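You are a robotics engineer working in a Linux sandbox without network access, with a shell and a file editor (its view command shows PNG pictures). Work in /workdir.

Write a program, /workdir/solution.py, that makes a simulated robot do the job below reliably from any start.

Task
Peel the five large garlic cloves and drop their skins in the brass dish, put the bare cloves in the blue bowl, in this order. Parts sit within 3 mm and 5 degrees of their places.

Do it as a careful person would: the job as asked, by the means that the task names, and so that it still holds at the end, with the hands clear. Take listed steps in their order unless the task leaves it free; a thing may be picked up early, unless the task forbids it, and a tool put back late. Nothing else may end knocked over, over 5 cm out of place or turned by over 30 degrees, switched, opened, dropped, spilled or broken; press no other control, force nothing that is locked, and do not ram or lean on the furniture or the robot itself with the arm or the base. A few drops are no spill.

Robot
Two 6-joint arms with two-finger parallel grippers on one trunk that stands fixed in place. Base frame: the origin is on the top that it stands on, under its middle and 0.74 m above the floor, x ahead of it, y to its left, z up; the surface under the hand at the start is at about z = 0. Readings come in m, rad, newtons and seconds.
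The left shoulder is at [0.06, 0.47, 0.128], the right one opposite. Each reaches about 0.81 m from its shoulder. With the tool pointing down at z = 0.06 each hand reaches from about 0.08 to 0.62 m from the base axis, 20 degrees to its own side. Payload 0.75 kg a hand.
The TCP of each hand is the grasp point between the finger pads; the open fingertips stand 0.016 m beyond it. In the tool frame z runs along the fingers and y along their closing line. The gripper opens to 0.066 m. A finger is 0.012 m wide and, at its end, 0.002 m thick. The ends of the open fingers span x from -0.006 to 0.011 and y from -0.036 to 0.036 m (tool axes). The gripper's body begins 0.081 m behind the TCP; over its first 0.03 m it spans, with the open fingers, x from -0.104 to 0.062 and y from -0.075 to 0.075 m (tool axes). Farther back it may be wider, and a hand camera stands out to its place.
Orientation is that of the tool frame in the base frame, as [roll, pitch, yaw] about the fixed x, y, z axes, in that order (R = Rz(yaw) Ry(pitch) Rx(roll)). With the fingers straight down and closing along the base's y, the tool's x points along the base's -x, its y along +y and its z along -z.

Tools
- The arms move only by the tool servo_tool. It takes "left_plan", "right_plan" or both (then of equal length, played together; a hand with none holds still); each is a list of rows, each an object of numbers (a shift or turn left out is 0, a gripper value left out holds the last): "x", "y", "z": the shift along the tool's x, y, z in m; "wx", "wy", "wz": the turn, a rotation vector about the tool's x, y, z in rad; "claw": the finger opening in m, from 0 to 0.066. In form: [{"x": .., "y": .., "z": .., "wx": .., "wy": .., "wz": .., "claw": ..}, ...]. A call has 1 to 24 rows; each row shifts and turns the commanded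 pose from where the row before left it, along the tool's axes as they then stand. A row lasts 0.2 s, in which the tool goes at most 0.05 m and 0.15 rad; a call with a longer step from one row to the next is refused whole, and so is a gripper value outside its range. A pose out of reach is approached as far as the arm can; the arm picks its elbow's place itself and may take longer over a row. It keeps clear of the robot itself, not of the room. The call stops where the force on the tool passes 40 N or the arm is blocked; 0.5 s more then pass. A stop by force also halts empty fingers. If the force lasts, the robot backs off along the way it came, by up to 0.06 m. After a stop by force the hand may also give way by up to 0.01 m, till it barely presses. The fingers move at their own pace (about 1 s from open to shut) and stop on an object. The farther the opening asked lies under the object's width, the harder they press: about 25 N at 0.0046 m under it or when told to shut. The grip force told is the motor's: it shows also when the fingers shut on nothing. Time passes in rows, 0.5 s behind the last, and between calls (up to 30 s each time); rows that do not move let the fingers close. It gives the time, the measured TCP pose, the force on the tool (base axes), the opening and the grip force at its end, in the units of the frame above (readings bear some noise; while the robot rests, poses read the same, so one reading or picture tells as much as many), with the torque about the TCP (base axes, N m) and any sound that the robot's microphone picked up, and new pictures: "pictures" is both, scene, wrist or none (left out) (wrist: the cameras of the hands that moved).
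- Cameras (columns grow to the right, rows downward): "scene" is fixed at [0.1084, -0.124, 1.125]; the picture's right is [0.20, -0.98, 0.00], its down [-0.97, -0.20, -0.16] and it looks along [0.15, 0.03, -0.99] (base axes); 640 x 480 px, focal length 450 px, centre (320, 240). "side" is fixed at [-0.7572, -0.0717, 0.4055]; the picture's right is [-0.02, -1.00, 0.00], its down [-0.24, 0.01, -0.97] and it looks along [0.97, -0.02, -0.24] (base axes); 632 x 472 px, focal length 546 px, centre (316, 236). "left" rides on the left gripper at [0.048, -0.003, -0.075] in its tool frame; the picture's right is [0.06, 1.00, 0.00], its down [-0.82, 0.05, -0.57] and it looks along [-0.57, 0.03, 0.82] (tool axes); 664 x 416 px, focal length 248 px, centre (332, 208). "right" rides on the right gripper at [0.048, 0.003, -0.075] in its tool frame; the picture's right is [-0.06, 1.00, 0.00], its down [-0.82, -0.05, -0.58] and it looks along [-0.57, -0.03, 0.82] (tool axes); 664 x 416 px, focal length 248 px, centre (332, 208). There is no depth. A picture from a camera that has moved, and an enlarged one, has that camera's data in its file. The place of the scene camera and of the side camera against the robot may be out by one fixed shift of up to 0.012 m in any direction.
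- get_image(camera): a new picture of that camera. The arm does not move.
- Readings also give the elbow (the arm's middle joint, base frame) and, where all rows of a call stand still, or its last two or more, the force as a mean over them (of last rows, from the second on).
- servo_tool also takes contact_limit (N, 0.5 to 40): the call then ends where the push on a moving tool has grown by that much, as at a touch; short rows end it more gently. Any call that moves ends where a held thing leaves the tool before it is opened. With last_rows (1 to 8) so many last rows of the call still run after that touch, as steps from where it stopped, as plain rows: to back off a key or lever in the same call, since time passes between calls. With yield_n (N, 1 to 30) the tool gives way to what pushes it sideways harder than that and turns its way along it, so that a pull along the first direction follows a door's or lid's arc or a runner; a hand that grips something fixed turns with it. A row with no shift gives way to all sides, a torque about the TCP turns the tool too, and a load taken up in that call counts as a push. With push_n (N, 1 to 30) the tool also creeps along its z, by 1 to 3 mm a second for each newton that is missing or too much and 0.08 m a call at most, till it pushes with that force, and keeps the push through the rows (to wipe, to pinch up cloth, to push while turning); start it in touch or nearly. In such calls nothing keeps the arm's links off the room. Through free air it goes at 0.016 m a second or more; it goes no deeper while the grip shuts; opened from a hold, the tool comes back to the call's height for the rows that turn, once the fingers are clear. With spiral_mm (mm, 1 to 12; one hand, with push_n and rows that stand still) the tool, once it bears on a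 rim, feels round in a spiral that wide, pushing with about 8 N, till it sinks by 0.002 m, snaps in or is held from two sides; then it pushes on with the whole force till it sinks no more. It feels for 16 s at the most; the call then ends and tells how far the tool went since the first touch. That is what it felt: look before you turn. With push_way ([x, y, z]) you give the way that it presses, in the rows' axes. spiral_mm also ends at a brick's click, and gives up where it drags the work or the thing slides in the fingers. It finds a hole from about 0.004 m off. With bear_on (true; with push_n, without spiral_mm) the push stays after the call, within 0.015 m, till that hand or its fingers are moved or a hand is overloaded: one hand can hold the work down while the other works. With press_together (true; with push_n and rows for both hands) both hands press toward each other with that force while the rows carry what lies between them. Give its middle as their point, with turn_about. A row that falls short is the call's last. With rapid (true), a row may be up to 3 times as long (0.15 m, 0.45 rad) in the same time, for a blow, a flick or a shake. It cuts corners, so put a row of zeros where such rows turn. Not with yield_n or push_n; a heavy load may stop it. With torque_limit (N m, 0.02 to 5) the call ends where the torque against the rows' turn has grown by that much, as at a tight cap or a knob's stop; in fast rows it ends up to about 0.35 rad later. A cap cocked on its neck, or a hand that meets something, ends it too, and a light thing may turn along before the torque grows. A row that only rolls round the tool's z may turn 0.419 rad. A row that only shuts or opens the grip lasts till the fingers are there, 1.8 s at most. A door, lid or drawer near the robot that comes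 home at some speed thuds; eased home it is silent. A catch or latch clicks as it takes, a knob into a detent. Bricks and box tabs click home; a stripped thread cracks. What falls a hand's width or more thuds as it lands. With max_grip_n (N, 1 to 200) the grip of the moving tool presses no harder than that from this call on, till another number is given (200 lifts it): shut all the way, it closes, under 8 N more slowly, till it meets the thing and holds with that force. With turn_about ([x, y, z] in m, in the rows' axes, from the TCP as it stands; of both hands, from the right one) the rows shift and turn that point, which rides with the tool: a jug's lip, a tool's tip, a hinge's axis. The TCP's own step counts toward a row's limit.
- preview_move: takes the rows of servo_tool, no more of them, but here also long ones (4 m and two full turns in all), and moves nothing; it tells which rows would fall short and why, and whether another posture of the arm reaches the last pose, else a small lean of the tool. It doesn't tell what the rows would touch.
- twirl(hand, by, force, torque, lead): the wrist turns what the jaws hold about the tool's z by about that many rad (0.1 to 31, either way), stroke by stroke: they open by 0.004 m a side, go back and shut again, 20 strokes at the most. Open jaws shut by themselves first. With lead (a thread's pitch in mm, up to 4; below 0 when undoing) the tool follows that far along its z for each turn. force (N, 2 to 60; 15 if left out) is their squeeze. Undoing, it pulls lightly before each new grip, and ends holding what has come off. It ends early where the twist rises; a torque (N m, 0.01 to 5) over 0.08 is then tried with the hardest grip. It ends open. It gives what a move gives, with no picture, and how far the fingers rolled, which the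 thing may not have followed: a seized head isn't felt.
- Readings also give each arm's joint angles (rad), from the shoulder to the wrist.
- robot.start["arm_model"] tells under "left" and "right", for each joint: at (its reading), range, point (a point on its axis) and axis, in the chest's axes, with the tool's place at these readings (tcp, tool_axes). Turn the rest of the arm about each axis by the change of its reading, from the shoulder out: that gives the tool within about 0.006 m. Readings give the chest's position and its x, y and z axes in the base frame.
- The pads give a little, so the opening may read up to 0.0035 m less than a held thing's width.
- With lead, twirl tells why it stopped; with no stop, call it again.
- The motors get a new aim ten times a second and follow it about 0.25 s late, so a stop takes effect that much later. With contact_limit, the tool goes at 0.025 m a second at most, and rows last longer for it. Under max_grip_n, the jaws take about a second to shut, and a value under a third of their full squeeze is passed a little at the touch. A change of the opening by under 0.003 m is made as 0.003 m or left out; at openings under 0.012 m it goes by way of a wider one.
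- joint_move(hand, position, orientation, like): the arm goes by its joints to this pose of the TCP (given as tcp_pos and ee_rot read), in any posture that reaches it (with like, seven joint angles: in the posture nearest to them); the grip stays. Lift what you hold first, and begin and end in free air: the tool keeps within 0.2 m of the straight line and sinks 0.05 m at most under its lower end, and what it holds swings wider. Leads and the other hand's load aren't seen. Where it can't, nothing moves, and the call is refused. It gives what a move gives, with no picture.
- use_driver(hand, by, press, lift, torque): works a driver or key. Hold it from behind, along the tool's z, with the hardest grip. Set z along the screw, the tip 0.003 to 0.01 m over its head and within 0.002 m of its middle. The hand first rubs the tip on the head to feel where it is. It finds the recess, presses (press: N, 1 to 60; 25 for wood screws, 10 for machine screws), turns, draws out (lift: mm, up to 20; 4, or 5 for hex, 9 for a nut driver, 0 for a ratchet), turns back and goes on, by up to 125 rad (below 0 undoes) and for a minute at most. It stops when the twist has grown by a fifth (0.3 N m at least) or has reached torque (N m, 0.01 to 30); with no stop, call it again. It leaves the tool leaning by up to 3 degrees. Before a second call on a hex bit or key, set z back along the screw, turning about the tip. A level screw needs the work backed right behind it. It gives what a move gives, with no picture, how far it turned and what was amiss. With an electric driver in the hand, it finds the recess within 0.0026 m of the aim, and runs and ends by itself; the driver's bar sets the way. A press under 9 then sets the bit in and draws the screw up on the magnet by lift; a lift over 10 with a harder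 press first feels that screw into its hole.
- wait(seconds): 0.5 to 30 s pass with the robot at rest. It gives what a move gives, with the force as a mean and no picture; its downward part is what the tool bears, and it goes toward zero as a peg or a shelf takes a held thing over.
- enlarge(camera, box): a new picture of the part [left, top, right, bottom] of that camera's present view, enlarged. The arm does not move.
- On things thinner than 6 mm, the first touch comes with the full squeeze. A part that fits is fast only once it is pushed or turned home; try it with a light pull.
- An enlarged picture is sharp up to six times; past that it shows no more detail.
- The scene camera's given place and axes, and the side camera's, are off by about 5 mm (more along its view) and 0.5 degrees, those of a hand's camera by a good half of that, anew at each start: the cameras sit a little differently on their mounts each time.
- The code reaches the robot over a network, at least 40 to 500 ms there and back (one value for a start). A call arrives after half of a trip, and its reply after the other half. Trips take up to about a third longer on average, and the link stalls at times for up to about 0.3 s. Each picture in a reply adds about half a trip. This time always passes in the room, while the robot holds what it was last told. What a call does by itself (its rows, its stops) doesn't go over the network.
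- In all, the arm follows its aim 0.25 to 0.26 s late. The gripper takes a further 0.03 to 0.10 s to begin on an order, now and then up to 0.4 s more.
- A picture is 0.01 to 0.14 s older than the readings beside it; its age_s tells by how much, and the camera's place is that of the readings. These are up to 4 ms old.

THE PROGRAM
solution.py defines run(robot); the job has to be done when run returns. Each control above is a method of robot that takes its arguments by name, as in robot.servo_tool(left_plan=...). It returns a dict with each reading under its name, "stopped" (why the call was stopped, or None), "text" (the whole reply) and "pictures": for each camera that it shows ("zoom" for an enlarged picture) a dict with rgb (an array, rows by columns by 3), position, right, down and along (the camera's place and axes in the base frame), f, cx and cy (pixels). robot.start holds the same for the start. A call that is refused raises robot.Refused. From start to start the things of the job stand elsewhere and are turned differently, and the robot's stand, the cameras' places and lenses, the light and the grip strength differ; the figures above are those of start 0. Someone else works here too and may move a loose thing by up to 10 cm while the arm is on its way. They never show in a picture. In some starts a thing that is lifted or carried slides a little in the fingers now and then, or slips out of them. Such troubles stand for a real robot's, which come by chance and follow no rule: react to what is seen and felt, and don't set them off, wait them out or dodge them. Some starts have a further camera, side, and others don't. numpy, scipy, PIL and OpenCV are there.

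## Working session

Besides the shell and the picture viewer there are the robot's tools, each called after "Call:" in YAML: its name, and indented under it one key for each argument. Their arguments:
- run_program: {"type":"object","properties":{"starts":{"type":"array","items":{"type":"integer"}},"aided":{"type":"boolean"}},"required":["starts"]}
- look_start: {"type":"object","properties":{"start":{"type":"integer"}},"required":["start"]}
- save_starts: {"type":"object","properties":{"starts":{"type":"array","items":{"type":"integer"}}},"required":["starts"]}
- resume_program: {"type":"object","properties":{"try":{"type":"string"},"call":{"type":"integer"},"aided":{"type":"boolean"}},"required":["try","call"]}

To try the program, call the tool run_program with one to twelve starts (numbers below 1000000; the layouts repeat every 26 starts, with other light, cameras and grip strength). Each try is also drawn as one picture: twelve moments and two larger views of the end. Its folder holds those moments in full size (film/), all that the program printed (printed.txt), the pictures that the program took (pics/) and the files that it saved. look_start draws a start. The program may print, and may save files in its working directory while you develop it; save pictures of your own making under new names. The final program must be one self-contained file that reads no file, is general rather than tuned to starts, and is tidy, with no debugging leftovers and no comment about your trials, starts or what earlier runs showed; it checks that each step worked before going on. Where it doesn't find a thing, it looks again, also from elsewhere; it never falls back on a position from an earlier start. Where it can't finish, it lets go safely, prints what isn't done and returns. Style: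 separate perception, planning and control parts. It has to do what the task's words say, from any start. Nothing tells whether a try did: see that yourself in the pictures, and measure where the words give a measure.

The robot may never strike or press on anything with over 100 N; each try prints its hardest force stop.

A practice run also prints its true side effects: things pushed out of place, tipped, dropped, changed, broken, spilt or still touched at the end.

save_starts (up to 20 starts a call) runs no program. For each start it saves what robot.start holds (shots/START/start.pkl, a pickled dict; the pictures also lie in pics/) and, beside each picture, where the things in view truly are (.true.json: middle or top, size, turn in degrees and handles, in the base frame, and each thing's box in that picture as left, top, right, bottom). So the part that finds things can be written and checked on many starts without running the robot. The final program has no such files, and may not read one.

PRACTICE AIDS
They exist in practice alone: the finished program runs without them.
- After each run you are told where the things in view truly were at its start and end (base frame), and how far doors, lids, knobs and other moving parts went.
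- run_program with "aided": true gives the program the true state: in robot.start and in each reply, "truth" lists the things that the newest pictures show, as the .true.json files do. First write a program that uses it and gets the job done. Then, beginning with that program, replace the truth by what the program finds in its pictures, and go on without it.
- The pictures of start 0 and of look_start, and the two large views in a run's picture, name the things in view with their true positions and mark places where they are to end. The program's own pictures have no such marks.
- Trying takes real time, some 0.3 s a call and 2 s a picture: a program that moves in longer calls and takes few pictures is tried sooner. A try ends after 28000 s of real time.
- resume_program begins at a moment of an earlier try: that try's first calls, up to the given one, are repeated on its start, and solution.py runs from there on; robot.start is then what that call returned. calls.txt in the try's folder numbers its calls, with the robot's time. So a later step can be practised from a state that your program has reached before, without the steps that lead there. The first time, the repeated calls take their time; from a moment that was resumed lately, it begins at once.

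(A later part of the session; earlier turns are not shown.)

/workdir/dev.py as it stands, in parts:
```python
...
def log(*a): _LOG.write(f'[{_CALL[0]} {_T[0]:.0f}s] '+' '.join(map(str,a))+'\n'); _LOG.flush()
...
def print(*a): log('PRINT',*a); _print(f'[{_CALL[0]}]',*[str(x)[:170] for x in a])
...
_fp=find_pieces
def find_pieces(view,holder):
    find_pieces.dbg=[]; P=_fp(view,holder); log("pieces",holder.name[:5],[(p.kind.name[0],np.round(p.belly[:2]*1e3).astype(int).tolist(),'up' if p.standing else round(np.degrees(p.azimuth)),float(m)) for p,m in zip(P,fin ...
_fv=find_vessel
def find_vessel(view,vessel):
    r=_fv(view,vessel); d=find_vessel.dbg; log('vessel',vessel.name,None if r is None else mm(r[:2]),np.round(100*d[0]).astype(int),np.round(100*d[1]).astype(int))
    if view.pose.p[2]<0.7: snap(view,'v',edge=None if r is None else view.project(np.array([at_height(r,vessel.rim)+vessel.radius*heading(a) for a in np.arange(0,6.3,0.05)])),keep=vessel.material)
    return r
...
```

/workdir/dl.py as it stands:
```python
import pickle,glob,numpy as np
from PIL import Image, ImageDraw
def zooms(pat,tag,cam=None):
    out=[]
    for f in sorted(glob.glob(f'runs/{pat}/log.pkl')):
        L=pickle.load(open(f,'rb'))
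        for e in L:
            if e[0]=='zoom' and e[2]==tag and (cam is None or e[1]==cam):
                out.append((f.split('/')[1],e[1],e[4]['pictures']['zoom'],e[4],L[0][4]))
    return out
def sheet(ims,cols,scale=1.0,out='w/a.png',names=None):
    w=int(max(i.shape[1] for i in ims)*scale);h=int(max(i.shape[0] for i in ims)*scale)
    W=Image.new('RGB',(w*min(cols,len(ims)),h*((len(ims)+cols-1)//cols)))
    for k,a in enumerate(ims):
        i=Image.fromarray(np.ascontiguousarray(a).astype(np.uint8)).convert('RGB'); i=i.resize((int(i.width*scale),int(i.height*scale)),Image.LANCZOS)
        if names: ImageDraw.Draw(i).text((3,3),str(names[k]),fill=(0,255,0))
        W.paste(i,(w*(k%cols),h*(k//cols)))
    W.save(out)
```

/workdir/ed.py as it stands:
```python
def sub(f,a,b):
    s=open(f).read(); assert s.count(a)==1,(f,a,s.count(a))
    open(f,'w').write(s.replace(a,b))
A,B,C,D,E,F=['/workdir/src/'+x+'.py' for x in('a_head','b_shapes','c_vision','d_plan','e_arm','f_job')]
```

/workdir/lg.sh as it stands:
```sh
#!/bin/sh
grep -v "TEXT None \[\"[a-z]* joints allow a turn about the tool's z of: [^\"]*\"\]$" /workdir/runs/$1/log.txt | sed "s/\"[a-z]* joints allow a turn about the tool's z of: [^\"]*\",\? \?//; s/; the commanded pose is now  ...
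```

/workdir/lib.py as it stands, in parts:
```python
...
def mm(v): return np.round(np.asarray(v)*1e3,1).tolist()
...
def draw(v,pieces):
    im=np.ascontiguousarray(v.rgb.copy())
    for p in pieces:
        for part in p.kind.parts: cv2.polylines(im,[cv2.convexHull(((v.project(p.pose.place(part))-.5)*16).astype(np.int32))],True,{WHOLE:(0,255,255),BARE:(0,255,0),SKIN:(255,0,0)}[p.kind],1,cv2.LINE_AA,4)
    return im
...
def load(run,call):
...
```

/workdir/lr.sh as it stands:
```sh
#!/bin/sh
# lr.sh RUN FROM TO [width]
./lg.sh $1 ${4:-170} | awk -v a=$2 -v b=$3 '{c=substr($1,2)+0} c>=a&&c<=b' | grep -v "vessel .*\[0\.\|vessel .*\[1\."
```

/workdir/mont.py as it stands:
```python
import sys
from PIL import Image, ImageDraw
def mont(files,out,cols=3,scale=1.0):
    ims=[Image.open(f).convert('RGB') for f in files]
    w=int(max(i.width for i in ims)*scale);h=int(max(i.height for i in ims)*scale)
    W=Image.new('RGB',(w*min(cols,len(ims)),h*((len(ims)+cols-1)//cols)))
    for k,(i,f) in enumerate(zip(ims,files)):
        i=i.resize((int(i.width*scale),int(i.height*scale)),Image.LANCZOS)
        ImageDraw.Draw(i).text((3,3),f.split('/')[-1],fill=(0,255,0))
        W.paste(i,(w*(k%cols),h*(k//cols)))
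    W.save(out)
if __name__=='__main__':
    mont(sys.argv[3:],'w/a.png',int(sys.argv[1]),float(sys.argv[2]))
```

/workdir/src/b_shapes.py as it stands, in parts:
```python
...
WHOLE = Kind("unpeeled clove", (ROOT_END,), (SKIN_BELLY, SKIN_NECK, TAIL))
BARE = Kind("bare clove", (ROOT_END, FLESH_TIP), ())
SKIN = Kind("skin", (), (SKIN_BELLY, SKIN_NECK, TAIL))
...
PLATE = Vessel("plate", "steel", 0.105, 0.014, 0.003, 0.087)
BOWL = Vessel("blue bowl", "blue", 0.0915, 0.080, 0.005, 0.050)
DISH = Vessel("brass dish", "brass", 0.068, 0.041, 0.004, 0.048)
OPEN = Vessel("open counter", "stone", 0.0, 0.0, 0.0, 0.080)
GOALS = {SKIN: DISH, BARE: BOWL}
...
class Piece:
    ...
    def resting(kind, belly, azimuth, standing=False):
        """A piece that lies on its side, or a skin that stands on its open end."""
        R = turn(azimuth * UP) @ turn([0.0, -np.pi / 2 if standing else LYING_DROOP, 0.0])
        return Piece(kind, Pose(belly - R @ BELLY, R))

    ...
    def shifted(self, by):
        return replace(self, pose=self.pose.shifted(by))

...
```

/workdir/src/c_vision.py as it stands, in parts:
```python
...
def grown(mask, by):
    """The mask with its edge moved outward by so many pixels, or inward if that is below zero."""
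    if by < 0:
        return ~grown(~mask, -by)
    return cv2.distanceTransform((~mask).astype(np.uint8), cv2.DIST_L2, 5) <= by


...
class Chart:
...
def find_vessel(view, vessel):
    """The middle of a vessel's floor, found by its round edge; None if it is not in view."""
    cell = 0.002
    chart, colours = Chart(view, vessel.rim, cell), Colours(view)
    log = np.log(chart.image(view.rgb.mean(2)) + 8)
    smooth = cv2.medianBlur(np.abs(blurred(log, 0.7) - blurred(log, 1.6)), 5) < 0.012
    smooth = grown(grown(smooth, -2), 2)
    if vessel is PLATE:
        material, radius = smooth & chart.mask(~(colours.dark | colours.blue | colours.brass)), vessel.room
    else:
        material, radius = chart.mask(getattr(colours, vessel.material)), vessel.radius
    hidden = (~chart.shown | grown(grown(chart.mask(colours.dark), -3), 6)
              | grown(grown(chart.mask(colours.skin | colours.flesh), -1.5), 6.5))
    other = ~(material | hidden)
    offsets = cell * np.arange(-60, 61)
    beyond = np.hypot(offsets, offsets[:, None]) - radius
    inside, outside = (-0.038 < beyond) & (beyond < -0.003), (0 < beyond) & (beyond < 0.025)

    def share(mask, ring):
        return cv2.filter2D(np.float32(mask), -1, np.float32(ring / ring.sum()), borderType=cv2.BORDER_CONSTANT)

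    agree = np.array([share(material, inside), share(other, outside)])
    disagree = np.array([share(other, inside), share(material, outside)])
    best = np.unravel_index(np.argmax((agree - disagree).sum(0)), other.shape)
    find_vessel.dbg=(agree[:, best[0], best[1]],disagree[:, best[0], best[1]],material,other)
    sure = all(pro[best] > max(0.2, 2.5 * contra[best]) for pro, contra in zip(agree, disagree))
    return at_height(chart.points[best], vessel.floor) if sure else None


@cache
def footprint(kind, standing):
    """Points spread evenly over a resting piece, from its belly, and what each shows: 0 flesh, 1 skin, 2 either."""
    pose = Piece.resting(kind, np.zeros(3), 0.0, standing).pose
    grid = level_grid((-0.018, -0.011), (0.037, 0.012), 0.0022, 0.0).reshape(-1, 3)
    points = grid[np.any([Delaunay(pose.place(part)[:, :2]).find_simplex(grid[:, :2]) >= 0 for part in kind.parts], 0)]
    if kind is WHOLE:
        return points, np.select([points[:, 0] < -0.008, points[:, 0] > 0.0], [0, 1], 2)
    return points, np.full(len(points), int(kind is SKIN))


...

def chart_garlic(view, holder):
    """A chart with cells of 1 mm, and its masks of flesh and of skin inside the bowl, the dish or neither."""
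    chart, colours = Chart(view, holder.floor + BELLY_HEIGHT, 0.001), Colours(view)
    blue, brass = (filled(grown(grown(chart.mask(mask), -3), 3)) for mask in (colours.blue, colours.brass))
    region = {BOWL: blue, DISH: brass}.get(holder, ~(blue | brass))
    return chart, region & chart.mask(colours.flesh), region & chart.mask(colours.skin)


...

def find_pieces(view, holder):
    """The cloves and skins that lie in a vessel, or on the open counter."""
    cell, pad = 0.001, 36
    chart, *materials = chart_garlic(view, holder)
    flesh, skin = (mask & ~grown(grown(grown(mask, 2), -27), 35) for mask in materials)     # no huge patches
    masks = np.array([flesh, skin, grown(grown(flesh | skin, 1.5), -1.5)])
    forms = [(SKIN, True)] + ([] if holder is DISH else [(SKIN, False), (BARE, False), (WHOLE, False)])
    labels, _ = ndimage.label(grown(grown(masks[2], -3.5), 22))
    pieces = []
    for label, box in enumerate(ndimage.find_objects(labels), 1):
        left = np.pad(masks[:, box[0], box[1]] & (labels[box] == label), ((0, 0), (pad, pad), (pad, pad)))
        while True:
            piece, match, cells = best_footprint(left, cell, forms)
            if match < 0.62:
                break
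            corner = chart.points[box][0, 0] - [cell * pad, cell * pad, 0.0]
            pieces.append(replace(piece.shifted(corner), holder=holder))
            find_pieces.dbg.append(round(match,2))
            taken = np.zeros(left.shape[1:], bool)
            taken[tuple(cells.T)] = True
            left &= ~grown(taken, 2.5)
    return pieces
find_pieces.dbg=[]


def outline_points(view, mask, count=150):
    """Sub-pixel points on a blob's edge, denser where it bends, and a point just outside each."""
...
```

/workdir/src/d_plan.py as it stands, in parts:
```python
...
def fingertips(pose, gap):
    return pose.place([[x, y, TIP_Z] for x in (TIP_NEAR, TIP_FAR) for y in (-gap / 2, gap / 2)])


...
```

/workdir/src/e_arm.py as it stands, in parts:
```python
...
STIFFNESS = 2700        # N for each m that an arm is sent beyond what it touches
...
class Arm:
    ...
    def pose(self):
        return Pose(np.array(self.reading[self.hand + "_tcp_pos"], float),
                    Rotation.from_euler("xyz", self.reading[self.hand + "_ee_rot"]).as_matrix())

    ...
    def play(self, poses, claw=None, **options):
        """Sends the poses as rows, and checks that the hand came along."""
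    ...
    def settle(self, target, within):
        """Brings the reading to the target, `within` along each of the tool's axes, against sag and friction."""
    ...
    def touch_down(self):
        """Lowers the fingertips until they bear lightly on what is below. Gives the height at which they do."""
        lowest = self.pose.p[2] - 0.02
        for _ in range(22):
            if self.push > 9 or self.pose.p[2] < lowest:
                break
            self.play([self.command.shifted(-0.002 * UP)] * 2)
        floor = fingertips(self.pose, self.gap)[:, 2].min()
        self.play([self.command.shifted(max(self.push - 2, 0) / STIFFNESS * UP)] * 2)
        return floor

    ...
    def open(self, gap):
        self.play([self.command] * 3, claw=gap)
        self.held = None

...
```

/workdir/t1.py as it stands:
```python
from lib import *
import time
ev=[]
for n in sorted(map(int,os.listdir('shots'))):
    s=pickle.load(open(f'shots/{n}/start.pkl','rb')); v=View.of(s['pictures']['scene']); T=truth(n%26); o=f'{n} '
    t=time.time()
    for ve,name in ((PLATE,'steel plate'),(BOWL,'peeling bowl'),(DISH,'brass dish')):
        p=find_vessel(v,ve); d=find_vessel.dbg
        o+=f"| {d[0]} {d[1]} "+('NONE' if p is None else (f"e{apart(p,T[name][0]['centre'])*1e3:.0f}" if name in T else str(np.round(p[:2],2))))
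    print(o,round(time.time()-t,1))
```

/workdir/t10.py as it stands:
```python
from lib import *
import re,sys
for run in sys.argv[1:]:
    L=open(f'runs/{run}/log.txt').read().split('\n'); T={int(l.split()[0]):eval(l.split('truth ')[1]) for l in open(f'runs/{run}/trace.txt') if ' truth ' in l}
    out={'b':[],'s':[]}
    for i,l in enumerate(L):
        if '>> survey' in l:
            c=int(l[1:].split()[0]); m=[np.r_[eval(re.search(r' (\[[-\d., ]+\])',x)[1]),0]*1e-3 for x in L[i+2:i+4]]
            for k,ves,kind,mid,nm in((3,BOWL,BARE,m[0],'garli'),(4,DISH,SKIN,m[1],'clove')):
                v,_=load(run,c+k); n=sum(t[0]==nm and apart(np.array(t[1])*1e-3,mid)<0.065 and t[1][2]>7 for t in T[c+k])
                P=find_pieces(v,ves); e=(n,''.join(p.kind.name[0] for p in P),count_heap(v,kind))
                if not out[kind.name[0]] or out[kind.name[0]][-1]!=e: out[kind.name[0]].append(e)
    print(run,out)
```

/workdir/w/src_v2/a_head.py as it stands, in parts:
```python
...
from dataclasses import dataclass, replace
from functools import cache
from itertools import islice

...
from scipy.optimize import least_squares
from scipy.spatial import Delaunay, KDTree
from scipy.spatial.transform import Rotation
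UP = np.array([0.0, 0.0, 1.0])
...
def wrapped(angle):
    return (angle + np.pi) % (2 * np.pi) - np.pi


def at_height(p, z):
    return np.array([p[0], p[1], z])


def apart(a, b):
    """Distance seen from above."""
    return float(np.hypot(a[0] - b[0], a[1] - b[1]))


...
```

```bash
cd /workdir && cat > /tmp/e3.py <<'EOF'
from ed import *
sub(C,'''    disagree = np.array([share(other, inside), share(material, outside)])''','''    disagree = np.array([share(other, inside), share(material & ~hidden, outside)])''')
sub(E,'''        floor = fingertips(self.pose, self.gap)[:, 2].min()
        self.play([self.command.shifted(max(self.push - 2, 0) / STIFFNESS * UP)] * 2)
        return floor''','''        touching = self.pose
        self.play([self.command.shifted(max(self.push, 0) / STIFFNESS * UP)] * 2)
        self.settle(touching.shifted(0.0016 * UP), (0.003, 0.003, 0.0008))
        return fingertips(touching, self.gap)[:, 2].min()''')
sub(E,'''"""Lowers the fingertips until they bear lightly on what is below. Gives the height at which they do."""''','''"""Feels for what is below with the fingertips, and lifts them just off it. Gives its height."""''')
EOF
python /tmp/e3.py; cat > t13.py <<'EOF'
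from lib import *
import sys
V={v.material:v for v in (PLATE,BOWL,DISH)}; R={}
for f in sorted(glob.glob('runs/016_start1[0-4]/d*_v.pkl')):
    run=f.split('/')[1]; c=int(f.split('/')[2][1:5]); v,k=load(run,c); r=find_vessel(v,V[k]); a,d=find_vessel.dbg[:2]
    R.setdefault(k,[]).append((round(float(min(a/np.maximum(d,.01))),1),(100*a).astype(int).tolist(),(100*d).astype(int).tolist(),run[9:],c))
for k in R: print(k,sorted(R[k])[:8])
EOF
python t13.py; python t1.py | tail -8
```

```text
brass [(10.2, [65, 39], [0, 3], '14', 108), (11.4, [67, 43], [5, 0], '11', 106), (13.3, [66, 36], [0, 2], '14', 230), (14.1, [71, 43], [5, 0], '11', 52), (33.8, [79, 45], [2, 0], '13', 48), (38.4, [56, 38], [0, 0], '14', 168), (41.2, [55, 41], [1, 0], '14', 47), (41.6, [79, 41], [1, 0], '13', 103)]
steel [(10.7, [37, 42], [3, 0], '12', 156), (10.8, [37, 43], [3, 0], '10', 219), (12.5, [50, 48], [4, 0], '12', 50), (13.5, [51, 45], [3, 2], '10', 106), (14.3, [55, 51], [3, 0], '14', 119), (14.8, [55, 51], [3, 0], '11', 115), (14.9, [50, 48], [3, 0], '11', 61), (15.0, [49, 48], [3, 0], '14', 56)]
blue [(3.6, [66, 24], [0, 6], '14', 408), (3.6, [67, 25], [0, 6], '14', 413), (3.9, [65, 24], [0, 6], '14', 404), (4.4, [64, 25], [0, 5], '14', 417), (4.5, [66, 34], [0, 7], '14', 334), (5.1, [61, 29], [1, 5], '10', 374), (5.4, [60, 28], [1, 5], '10', 383), (5.5, [60, 28], [0, 5], '10', 378)]
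97 | [0.715 0.941] [0.078 0.059] e7| [1.    0.933] [0.    0.067] e3| [1.    0.969] [0.    0.005] [ 0.12 -0.14] 0.3
103 | [0.729 0.975] [0.07  0.025] e8| [1.    0.942] [0.    0.058] [ 0.18 -0.  ]| [0.995 0.977] [0.003 0.002] [ 0.07 -0.19] 0.3
108 | [0.732 0.828] [0.04 0.1 ] e2| [1.    0.732] [0.    0.094] e10| [1.    0.722] [-0.     0.001] [ 0.12 -0.09] 0.2
110 | [0.846 0.964] [0.016 0.036] e4| [1.    0.937] [0.    0.063] [0.2  0.01]| [0.984 0.993] [0.005 0.   ] [ 0.08 -0.18] 0.3
123 | [0.71  0.966] [0.072 0.034] e12| [1.    0.946] [0.    0.054] e8| [0.998 0.803] [0.002 0.   ] [ 0.13 -0.14] 0.2
129 | [0.733 0.953] [0.052 0.047] e5| [1.   0.92] [0.   0.08] [ 0.19 -0.  ]| [1.   0.97] [0. 0.] [ 0.07 -0.19] 0.3
134 | [0.793 0.887] [0.02  0.062] e10| [1.    0.875] [0.    0.125] e10| [1.    0.999] [-0.     0.001] [ 0.13 -0.09] 0.3
155 | [0.725 0.93 ] [0.068 0.07 ] e5| [1.    0.935] [0.    0.065] [0.19 0.  ]| [0.998 0.88 ] [0.001 0.   ] [ 0.07 -0.18] 0.3
```

```bash
cd /workdir && cp -r src w/src_v3 && cat > /tmp/e4.py <<'EOF'
from ed import *
s=open(C).read()
i=s.index('@cache\ndef footprint'); j=s.index('def chart_garlic')
s=s[:i]+'''CELL, MARGIN = 0.001, 56        # of the charts on which pieces are sought; no piece reaches farther, in cells


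def footprint(piece, slant):
    """Cells that a piece at the origin covers to a slanting view, and what each shows: 0 flesh, 1 skin, 2 either."""
    layers = np.zeros((2, 2 * MARGIN, 2 * MARGIN), np.uint8)
    for layer, parts in zip(layers, (piece.kind.flesh, piece.kind.skin)):
        for points in map(piece.pose.place, parts):
            corners = np.round((points[:, :2] - points[:, 2:] * slant) / CELL) + MARGIN
            cv2.fillConvexPoly(layer, cv2.convexHull(corners[:, ::-1].astype(np.int32)), 1)
    cells = 2 * np.argwhere(layers.any(0)[::2, ::2])
    near_flesh, near_skin = (cv2.dilate(layer, np.ones((7, 7)))[tuple(cells.T)] for layer in layers)
    return cells - MARGIN, near_skin * (1 + near_flesh)


def best_fit(masks, templates):
    """The template that explains most of the masks: its piece, the cell that it is at, its match and its cells."""
    spots = np.argwhere(grown(masks[2], -2))
    spots = spots[spots.sum(1) % 2 == 0]
    most, best = -np.inf, (None, None, 0.0, None)
    for turned in templates if len(spots) else ():
        matches = np.array([masks[material, spots[:, :1] + cells[:, 0], spots[:, 1:] + cells[:, 1]].mean(1)
                            for _, cells, material in turned])
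        gains = (matches - 0.3) * np.array([len(cells) for _, cells, _ in turned])[:, None]
        k, spot = np.unravel_index(ndimage.gaussian_filter1d(gains, 1, axis=0, mode="wrap").argmax(), gains.shape)
        if gains[k, spot] > most:
            piece, cells, _ = turned[k]
            most, best = gains[k, spot], (piece, spots[spot], matches[k, spot], spots[spot] + cells)
    return best


'''+s[j:]
i=s.index('def find_pieces(view'); j=s.index('find_pieces.dbg=[]')
s=s[:i]+'''def find_pieces(view, holder):
    """The cloves and skins that lie in a vessel, or on the open counter."""
    chart, *materials = chart_garlic(view, holder)
    flesh, skin = (mask & ~grown(grown(grown(mask, 2), -27), 35) for mask in materials)     # no huge patches
    masks = np.array([flesh, skin, grown(grown(flesh | skin, 1.5), -1.5)])
    forms = [[Piece.resting(SKIN, np.zeros(3), 0.0, standing=True)]] + [
        [Piece.resting(kind, np.zeros(3), azimuth) for azimuth in np.radians(np.arange(0, 360, 7.5))]
        for kind in (SKIN, BARE, WHOLE) if holder is not DISH]
    labels, _ = ndimage.label(grown(grown(masks[2], -3.5), 22))
    pieces = []
    for label, box in enumerate(ndimage.find_objects(labels), 1):
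        ray = chart.points[box].mean((0, 1)) - view.pose.p
        templates = [[(piece, *footprint(piece, ray[:2] / ray[2])) for piece in turned] for turned in forms]
        left = np.pad(masks[:, box[0], box[1]] & (labels[box] == label), ((0, 0), (MARGIN, MARGIN), (MARGIN, MARGIN)))
        while True:
            piece, spot, match, cells = best_fit(left, templates)
            if match < 0.6:
                break
            place = chart.points[box][0, 0] + at_height(CELL * (spot - MARGIN), 0.0)
            pieces.append(replace(piece.shifted(place), holder=holder))
            find_pieces.dbg.append(round(match,2))
            taken = np.zeros(left.shape[1:], bool)
            taken[tuple(cells.T)] = True
            left &= ~grown(taken, 2.5)
    return pieces
'''+s[j:]
s=s.replace('''"""A chart with cells of 1 mm, and its masks''','''"""A fine chart, and its masks''').replace('BELLY_HEIGHT, 0.001), Colours','BELLY_HEIGHT, CELL), Colours')
s=s.replace('max(0.2, 2.5 * contra','max(0.15, 2.5 * contra')
open(C,'w').write(s)
sub(A,'from functools import cache\n','')
sub(A,'Delaunay, KDTree','KDTree')
EOF
python /tmp/e4.py; python t10.py 012_start2 012_start6 012_start7 012_start19; cat > t14.py <<'EOF'
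# find_pieces on logged views against the truth
from lib import *
import sys,time
H={v.name:v for v in (PLATE,BOWL,DISH,OPEN)}
for run in sys.argv[1:]:
    T={int(l.split()[0]):eval(l.split('truth ')[1]) for l in open(f'runs/{run}/trace.txt') if ' truth ' in l}
    E=[];M=[];bad=[];t0=time.time()
    for f in sorted(glob.glob(f'runs/{run}/d*_p.pkl')):
        c=int(f.split('/')[2][1:5]); v,k=load(run,c); h=H.get(k,OPEN if k==0 else PLATE)
        if h in(BOWL,DISH) or c not in T: continue
        find_pieces.dbg=[]; P=find_pieces(v,h)
        for p,m in zip(P,find_pieces.dbg):
            g=[t for t in T[c] if t[0]==('clove' if p.kind is SKIN else 'garli')]
            if not g: bad.append((c,p.kind.name[0],m,'none')); continue
            t=min(g,key=lambda t:apart(np.array(t[1])*1e-3,p.belly)+0.003*abs(wrapped(np.radians(t[2]-90)-p.azimuth)))
            whole=any(s[0]=='clove' and abs(s[2]-t[2])<4 and np.linalg.norm(np.subtract(s[1],t[1]))<20 for s in T[c]) if p.kind is not SKIN else False
            e=np.degrees(wrapped(np.radians(t[2]-90*0)-p.azimuth)); E.append(e); M.append(m)
            if p.kind is not SKIN and whole!=(p.kind is WHOLE) or apart(np.array(t[1])*1e-3,p.belly)>0.04: bad.append((c,p.kind.name[0],float(m),'w' if v.pose.p[2]<.7 else 'o'))
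    print(run,len(E),np.percentile(E,[5,25,50,75,95]).round(),np.percentile(M,[0,5,50]),bad,round(time.time()-t0))
EOF
python t14.py 016_start10 016_start21
```

```text
012_start2 {'b': [(0, '', 0), (1, 'b', 1), (2, 'bb', 2), (3, 'bbb', 3), (4, 'bbbb', 4), (5, 'bbbb', 5)], 's': [(0, '', 0), (1, 's', 1), (2, 'ss', 2), (3, 'sss', 3), (4, 'ssss', 4), (5, 'sssss', 5)]}
012_start6 {'b': [(0, '', 0), (1, 'b', 1), (2, 'b', 2), (3, 'bb', 3), (4, 'bb', 4), (5, 'bbb', 5)], 's': [(0, '', 0), (1, 's', 1), (2, 'ss', 2), (3, 'sss', 3), (4, 'ssss', 4), (5, 'sssss', 5)]}
012_start7 {'b': [(0, '', 0), (1, '', 1), (2, 'b', 2), (3, 'bb', 3), (4, 'bbb', 4), (5, 'bbbb', 5)], 's': [(0, '', 0), (1, 's', 1), (2, 'ss', 2), (3, 'sss', 3), (4, 'ssss', 4)]}
012_start19 {'b': [(0, '', 0), (1, 'b', 1), (2, 'b', 2), (3, 'bb', 3), (4, 'bbb', 4), (5, 'bbbb', 5)], 's': [(0, '', 0), (1, 's', 1), (2, 'ss', 1), (3, 'sss', 2), (4, 'ssss', 3)]}
016_start10 83 [ 88.  91.  92.  95. 101.] [0.64  0.743 0.89 ] [] 8
016_start21 80 [ 71.  89.  92.  99. 106.] [0.61  0.688 0.84 ] [(421, 'u', 0.93, 'w')] 7
```

```bash
cd /workdir && grep -n "def footprint\|def best_fit\|def find_pieces" src/c_vision.py && ./lr.sh 016_start21 418 424 220; cat > /tmp/v.py <<'EOF'
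from lib import *
v,k=load('016_start21',421); find_pieces.dbg=[]; P=find_pieces(v,PLATE); print([(p.kind.name,mm(p.belly),round(np.degrees(p.azimuth))) for p in P],find_pieces.dbg)
Image.fromarray(draw(v,P)).save('w/a.png')
EOF
PYTHONPATH=. python /tmp/v.py
```

```text
165:def footprint(piece, slant):
177:def best_fit(masks, templates):
208:def find_pieces(view, holder):
[419 631s] pieces open  []
[421 634s] pieces open  [('u', [83, -205], -98, 0.71)]
[423 639s] pieces open  [('b', [61, 181], -112, 0.73), ('b', [72, 236], -112, 0.64), ('s', [77, -217], 22, 0.95)]Traceback (most recent call last):
  File "/tmp/v.py", line 1, in <module>
    from lib import *
  File "/workdir/lib.py", line 2, in <module>
    for _f in ('a_head','b_shapes','c_vision','d_plan','e_arm','f_job'): exec(compile(open(f'/workdir/src/{_f}.py').read(),_f,'exec'))
                                                                         ~~~~^^^^^^^^^^^^^^^^^^^^^^^^^^^^^^^^^^^^^^^^^^^^^^^^^^^^^^^^^
  File "a_head", line 14, in <module>
    def draw(v,pieces):
    ^^^^^^^^^^
ModuleNotFoundError: No module named 'cv2'
```

View /workdir/w/a.png

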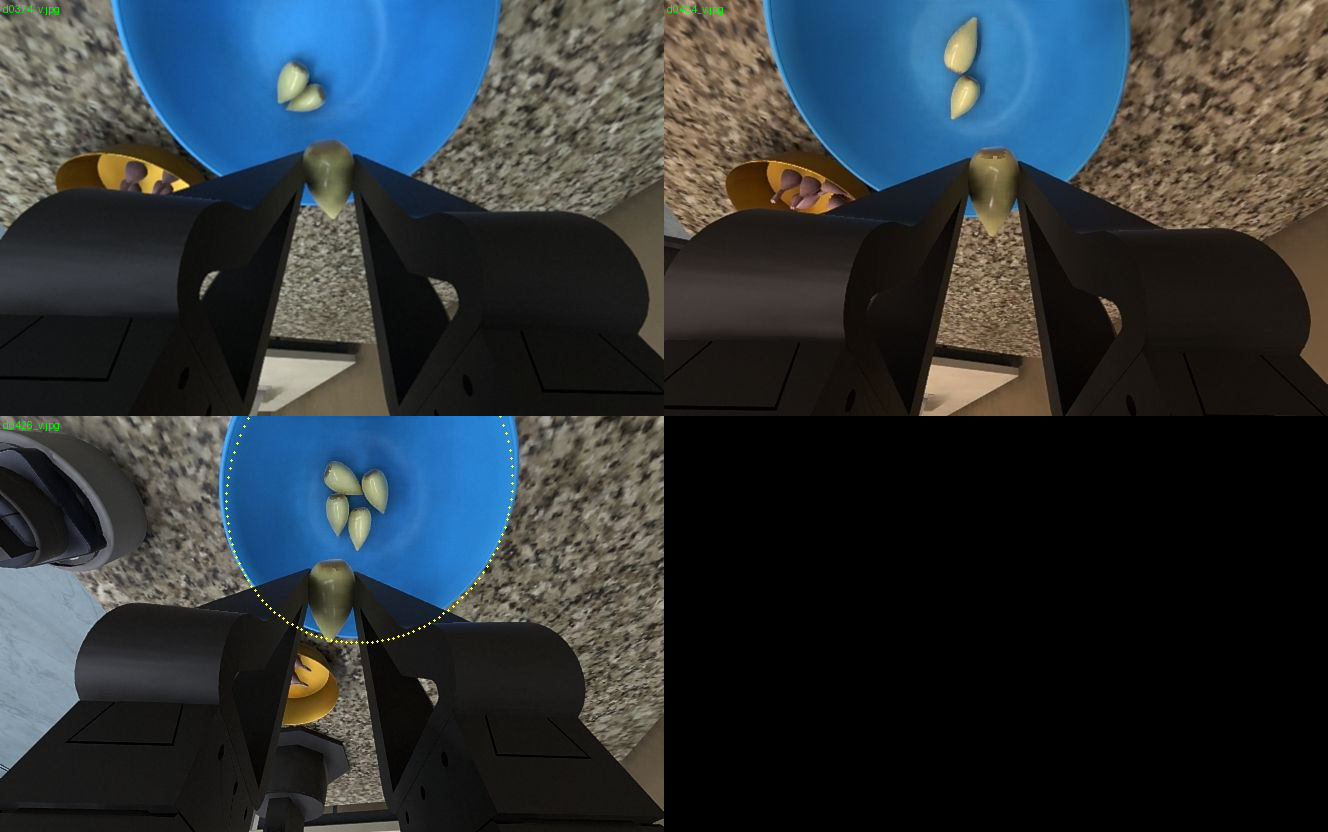

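```bash
cd /workdir && ./lr.sh 016_start21 385 440 200 | grep -v "vessel\|open  \[\]" | head -30; cp /tmp/v.py v.py; python v.py; grep -c search_views runs/016*/log.txt | grep -v ":0"
```

```text
[389 594s]   touch l 6 calls, moved [0.3, -1.3, -7.0] floor 1.5 F [-0.6, -1.1, 6.9]
[390 594s] measure b ok mis 0.2 cov 0.92 moved [1.4, 1.3, 2.8] [14.2, -12.5, 2.6]
[391 597s]   grip l 0.017 9.8 at [104.4, 150.6, 17.2] q [1.43, 0.13, 2.17, 0.0, 0.84, -1.02]
[393 601s] >> put left blue bowl
[398 608s]   settle l 2 calls, off [-2.2, -0.4, 0.3] [0.3, 0.1, 0.1] lag [1.8, -0.4, -1.0] F [-1.3, 0.4, 2.1]
[400 611s]   settle l 2 calls, off [2.0, 0.8, -1.2] [-0.3, 0.1, -0.4] lag [2.0, -0.6, -0.7] F [0.9, -1.7, 3.1]
[403 618s] >> survey
[405 618s] pieces plate [('b', [51, 162], -112, 0.88), ('b', [65, 220], -105, 0.89)]
[406 618s] pieces blue  [('b', [238, -54], -98, 0.72), ('b', [206, -38], -158, 0.7)]
[407 618s] pieces brass [('s', [116, -256], 'up', 1.0), ('s', [76, -250], 'up', 0.98), ('s', [100, -230], 'up', 0.96), ('s', [112, -200], 'up', 0.93), ('s', [138, -228], 'up', 0.91)]
[410 618s] pieces open  [('b', [52, 162], -112, 0.84), ('b', [64, 220], -105, 0.83)]
[411 618s] pieces open  [('b', [52, 162], -112, 0.86), ('b', [65, 219], -112, 0.85)]
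[415 618s] >> search_views
[421 634s] pieces open  [('u', [83, -205], -98, 0.71)]
[423 639s] pieces open  [('b', [61, 181], -112, 0.73), ('b', [72, 236], -112, 0.64), ('s', [77, -217], 22, 0.95)]
[437 670s] >> pick bare clove[51.0, 162.0, 11.0]
[439 675s] pieces plate [('b', [65, 175], -112, 0.9), ('b', [79, 229], -112, 0.9)]
[440 675s] measure b ok mis 0.1 cov 0.94 moved [-0.1, -1.2, 0.5] [0.8, -11.4, -1.6]
[('unpeeled clove', [83.0, -205.0, 11.0], -98)] [np.float64(0.9)]
runs/016_start21/log.txt:1
```

View /workdir/w/a.png

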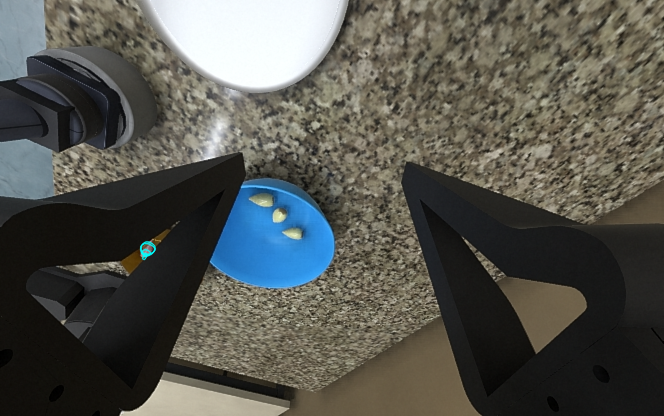

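```bash
cd /workdir && cat > t15.py <<'EOF'
from lib import *
import sys,re
for run in sys.argv[1:]:
    run=run.split('/')[-1]
    T={int(l.split()[0]):eval(l.split('truth ')[1]) for l in open(f'runs/{run}/trace.txt') if ' truth ' in l}
    out={'b':{},'s':{}}; nb=ns=0
    for l in open(f'runs/{run}/log.txt'):
        if '>> put left blue' in l: nb+=1
        if 'Could not put' in l: nb-=1
        if '>> put right brass' in l: ns+=1
        m=re.match(r'\[(\d+) .*pieces (blue|brass)',l)
        if m:
            kind,n=(BARE,nb) if m[2]=='blue' else (SKIN,ns)
            if n and n not in out[kind.name[0]]:
                v,_=load(run,int(m[1])); _,fl,sk=chart_garlic(v,GOALS[kind]); a=grown(grown(grown(sk if kind is SKIN else fl,1),-2.5),1.5).sum()
                out[kind.name[0]][n]=(int(a/n),len(find_pieces(v,GOALS[kind])))
    print(run[4:],list(out['b'].values()),list(out['s'].values()))
EOF
python t15.py runs/016_start*; python mont.py 2 1 runs/016_start21/d0406_p.jpg runs/016_start21/d0407_p.jpg
```

```text
start10 [(250, 0), (380, 1), (372, 2), (390, 3), (379, 3)] [(293, 1), (287, 2), (290, 3), (283, 4), (283, 5)]
start11 [(408, 1), (424, 2), (428, 2), (417, 2), (433, 3)] [(298, 1), (338, 2), (357, 3), (365, 4), (341, 5)]
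start12 [(406, 1), (423, 1), (410, 2), (398, 3), (395, 3)] [(351, 1), (344, 2), (339, 3), (354, 4), (352, 5)]
start13 [(398, 1), (404, 1), (389, 2), (417, 3), (423, 4)] [(272, 1), (278, 2), (274, 3), (277, 4), (275, 5)]
start14 [(371, 1), (359, 1), (372, 3), (387, 4), (396, 5)] [(271, 1), (287, 2), (317, 3), (328, 4), (333, 5)]
start16 [(379, 1), (358, 2), (388, 3), (393, 4), (409, 4)] [(266, 1), (269, 2), (268, 3), (268, 4), (266, 5)]
start17 [(358, 1), (388, 1), (386, 3), (389, 3), (397, 3)] [(262, 1), (296, 2), (289, 3), (302, 4), (318, 5)]
start18 [(371, 1), (389, 1), (377, 2), (374, 2), (393, 3)] [(296, 1), (333, 2), (342, 3), (356, 4), (359, 5)]
start21 [(297, 0), (319, 1), (340, 2), (366, 2), (391, 2)] [(302, 1), (369, 2), (362, 3), (376, 4), (359, 5)]
start22 [(384, 1), (402, 2), (409, 3), (424, 3), (433, 4)] [(344, 1), (341, 2), (343, 3), (336, 4), (321, 5)]
start24 [(398, 1), (383, 2), (402, 3), (402, 4), (408, 4)] [(288, 1), (291, 2), (307, 3), (325, 4), (333, 4)]
start9 [(430, 1), (428, 1), (424, 2), (430, 2), (443, 3)] [(401, 1), (359, 2), (370, 3), (381, 4), (386, 5)]
```

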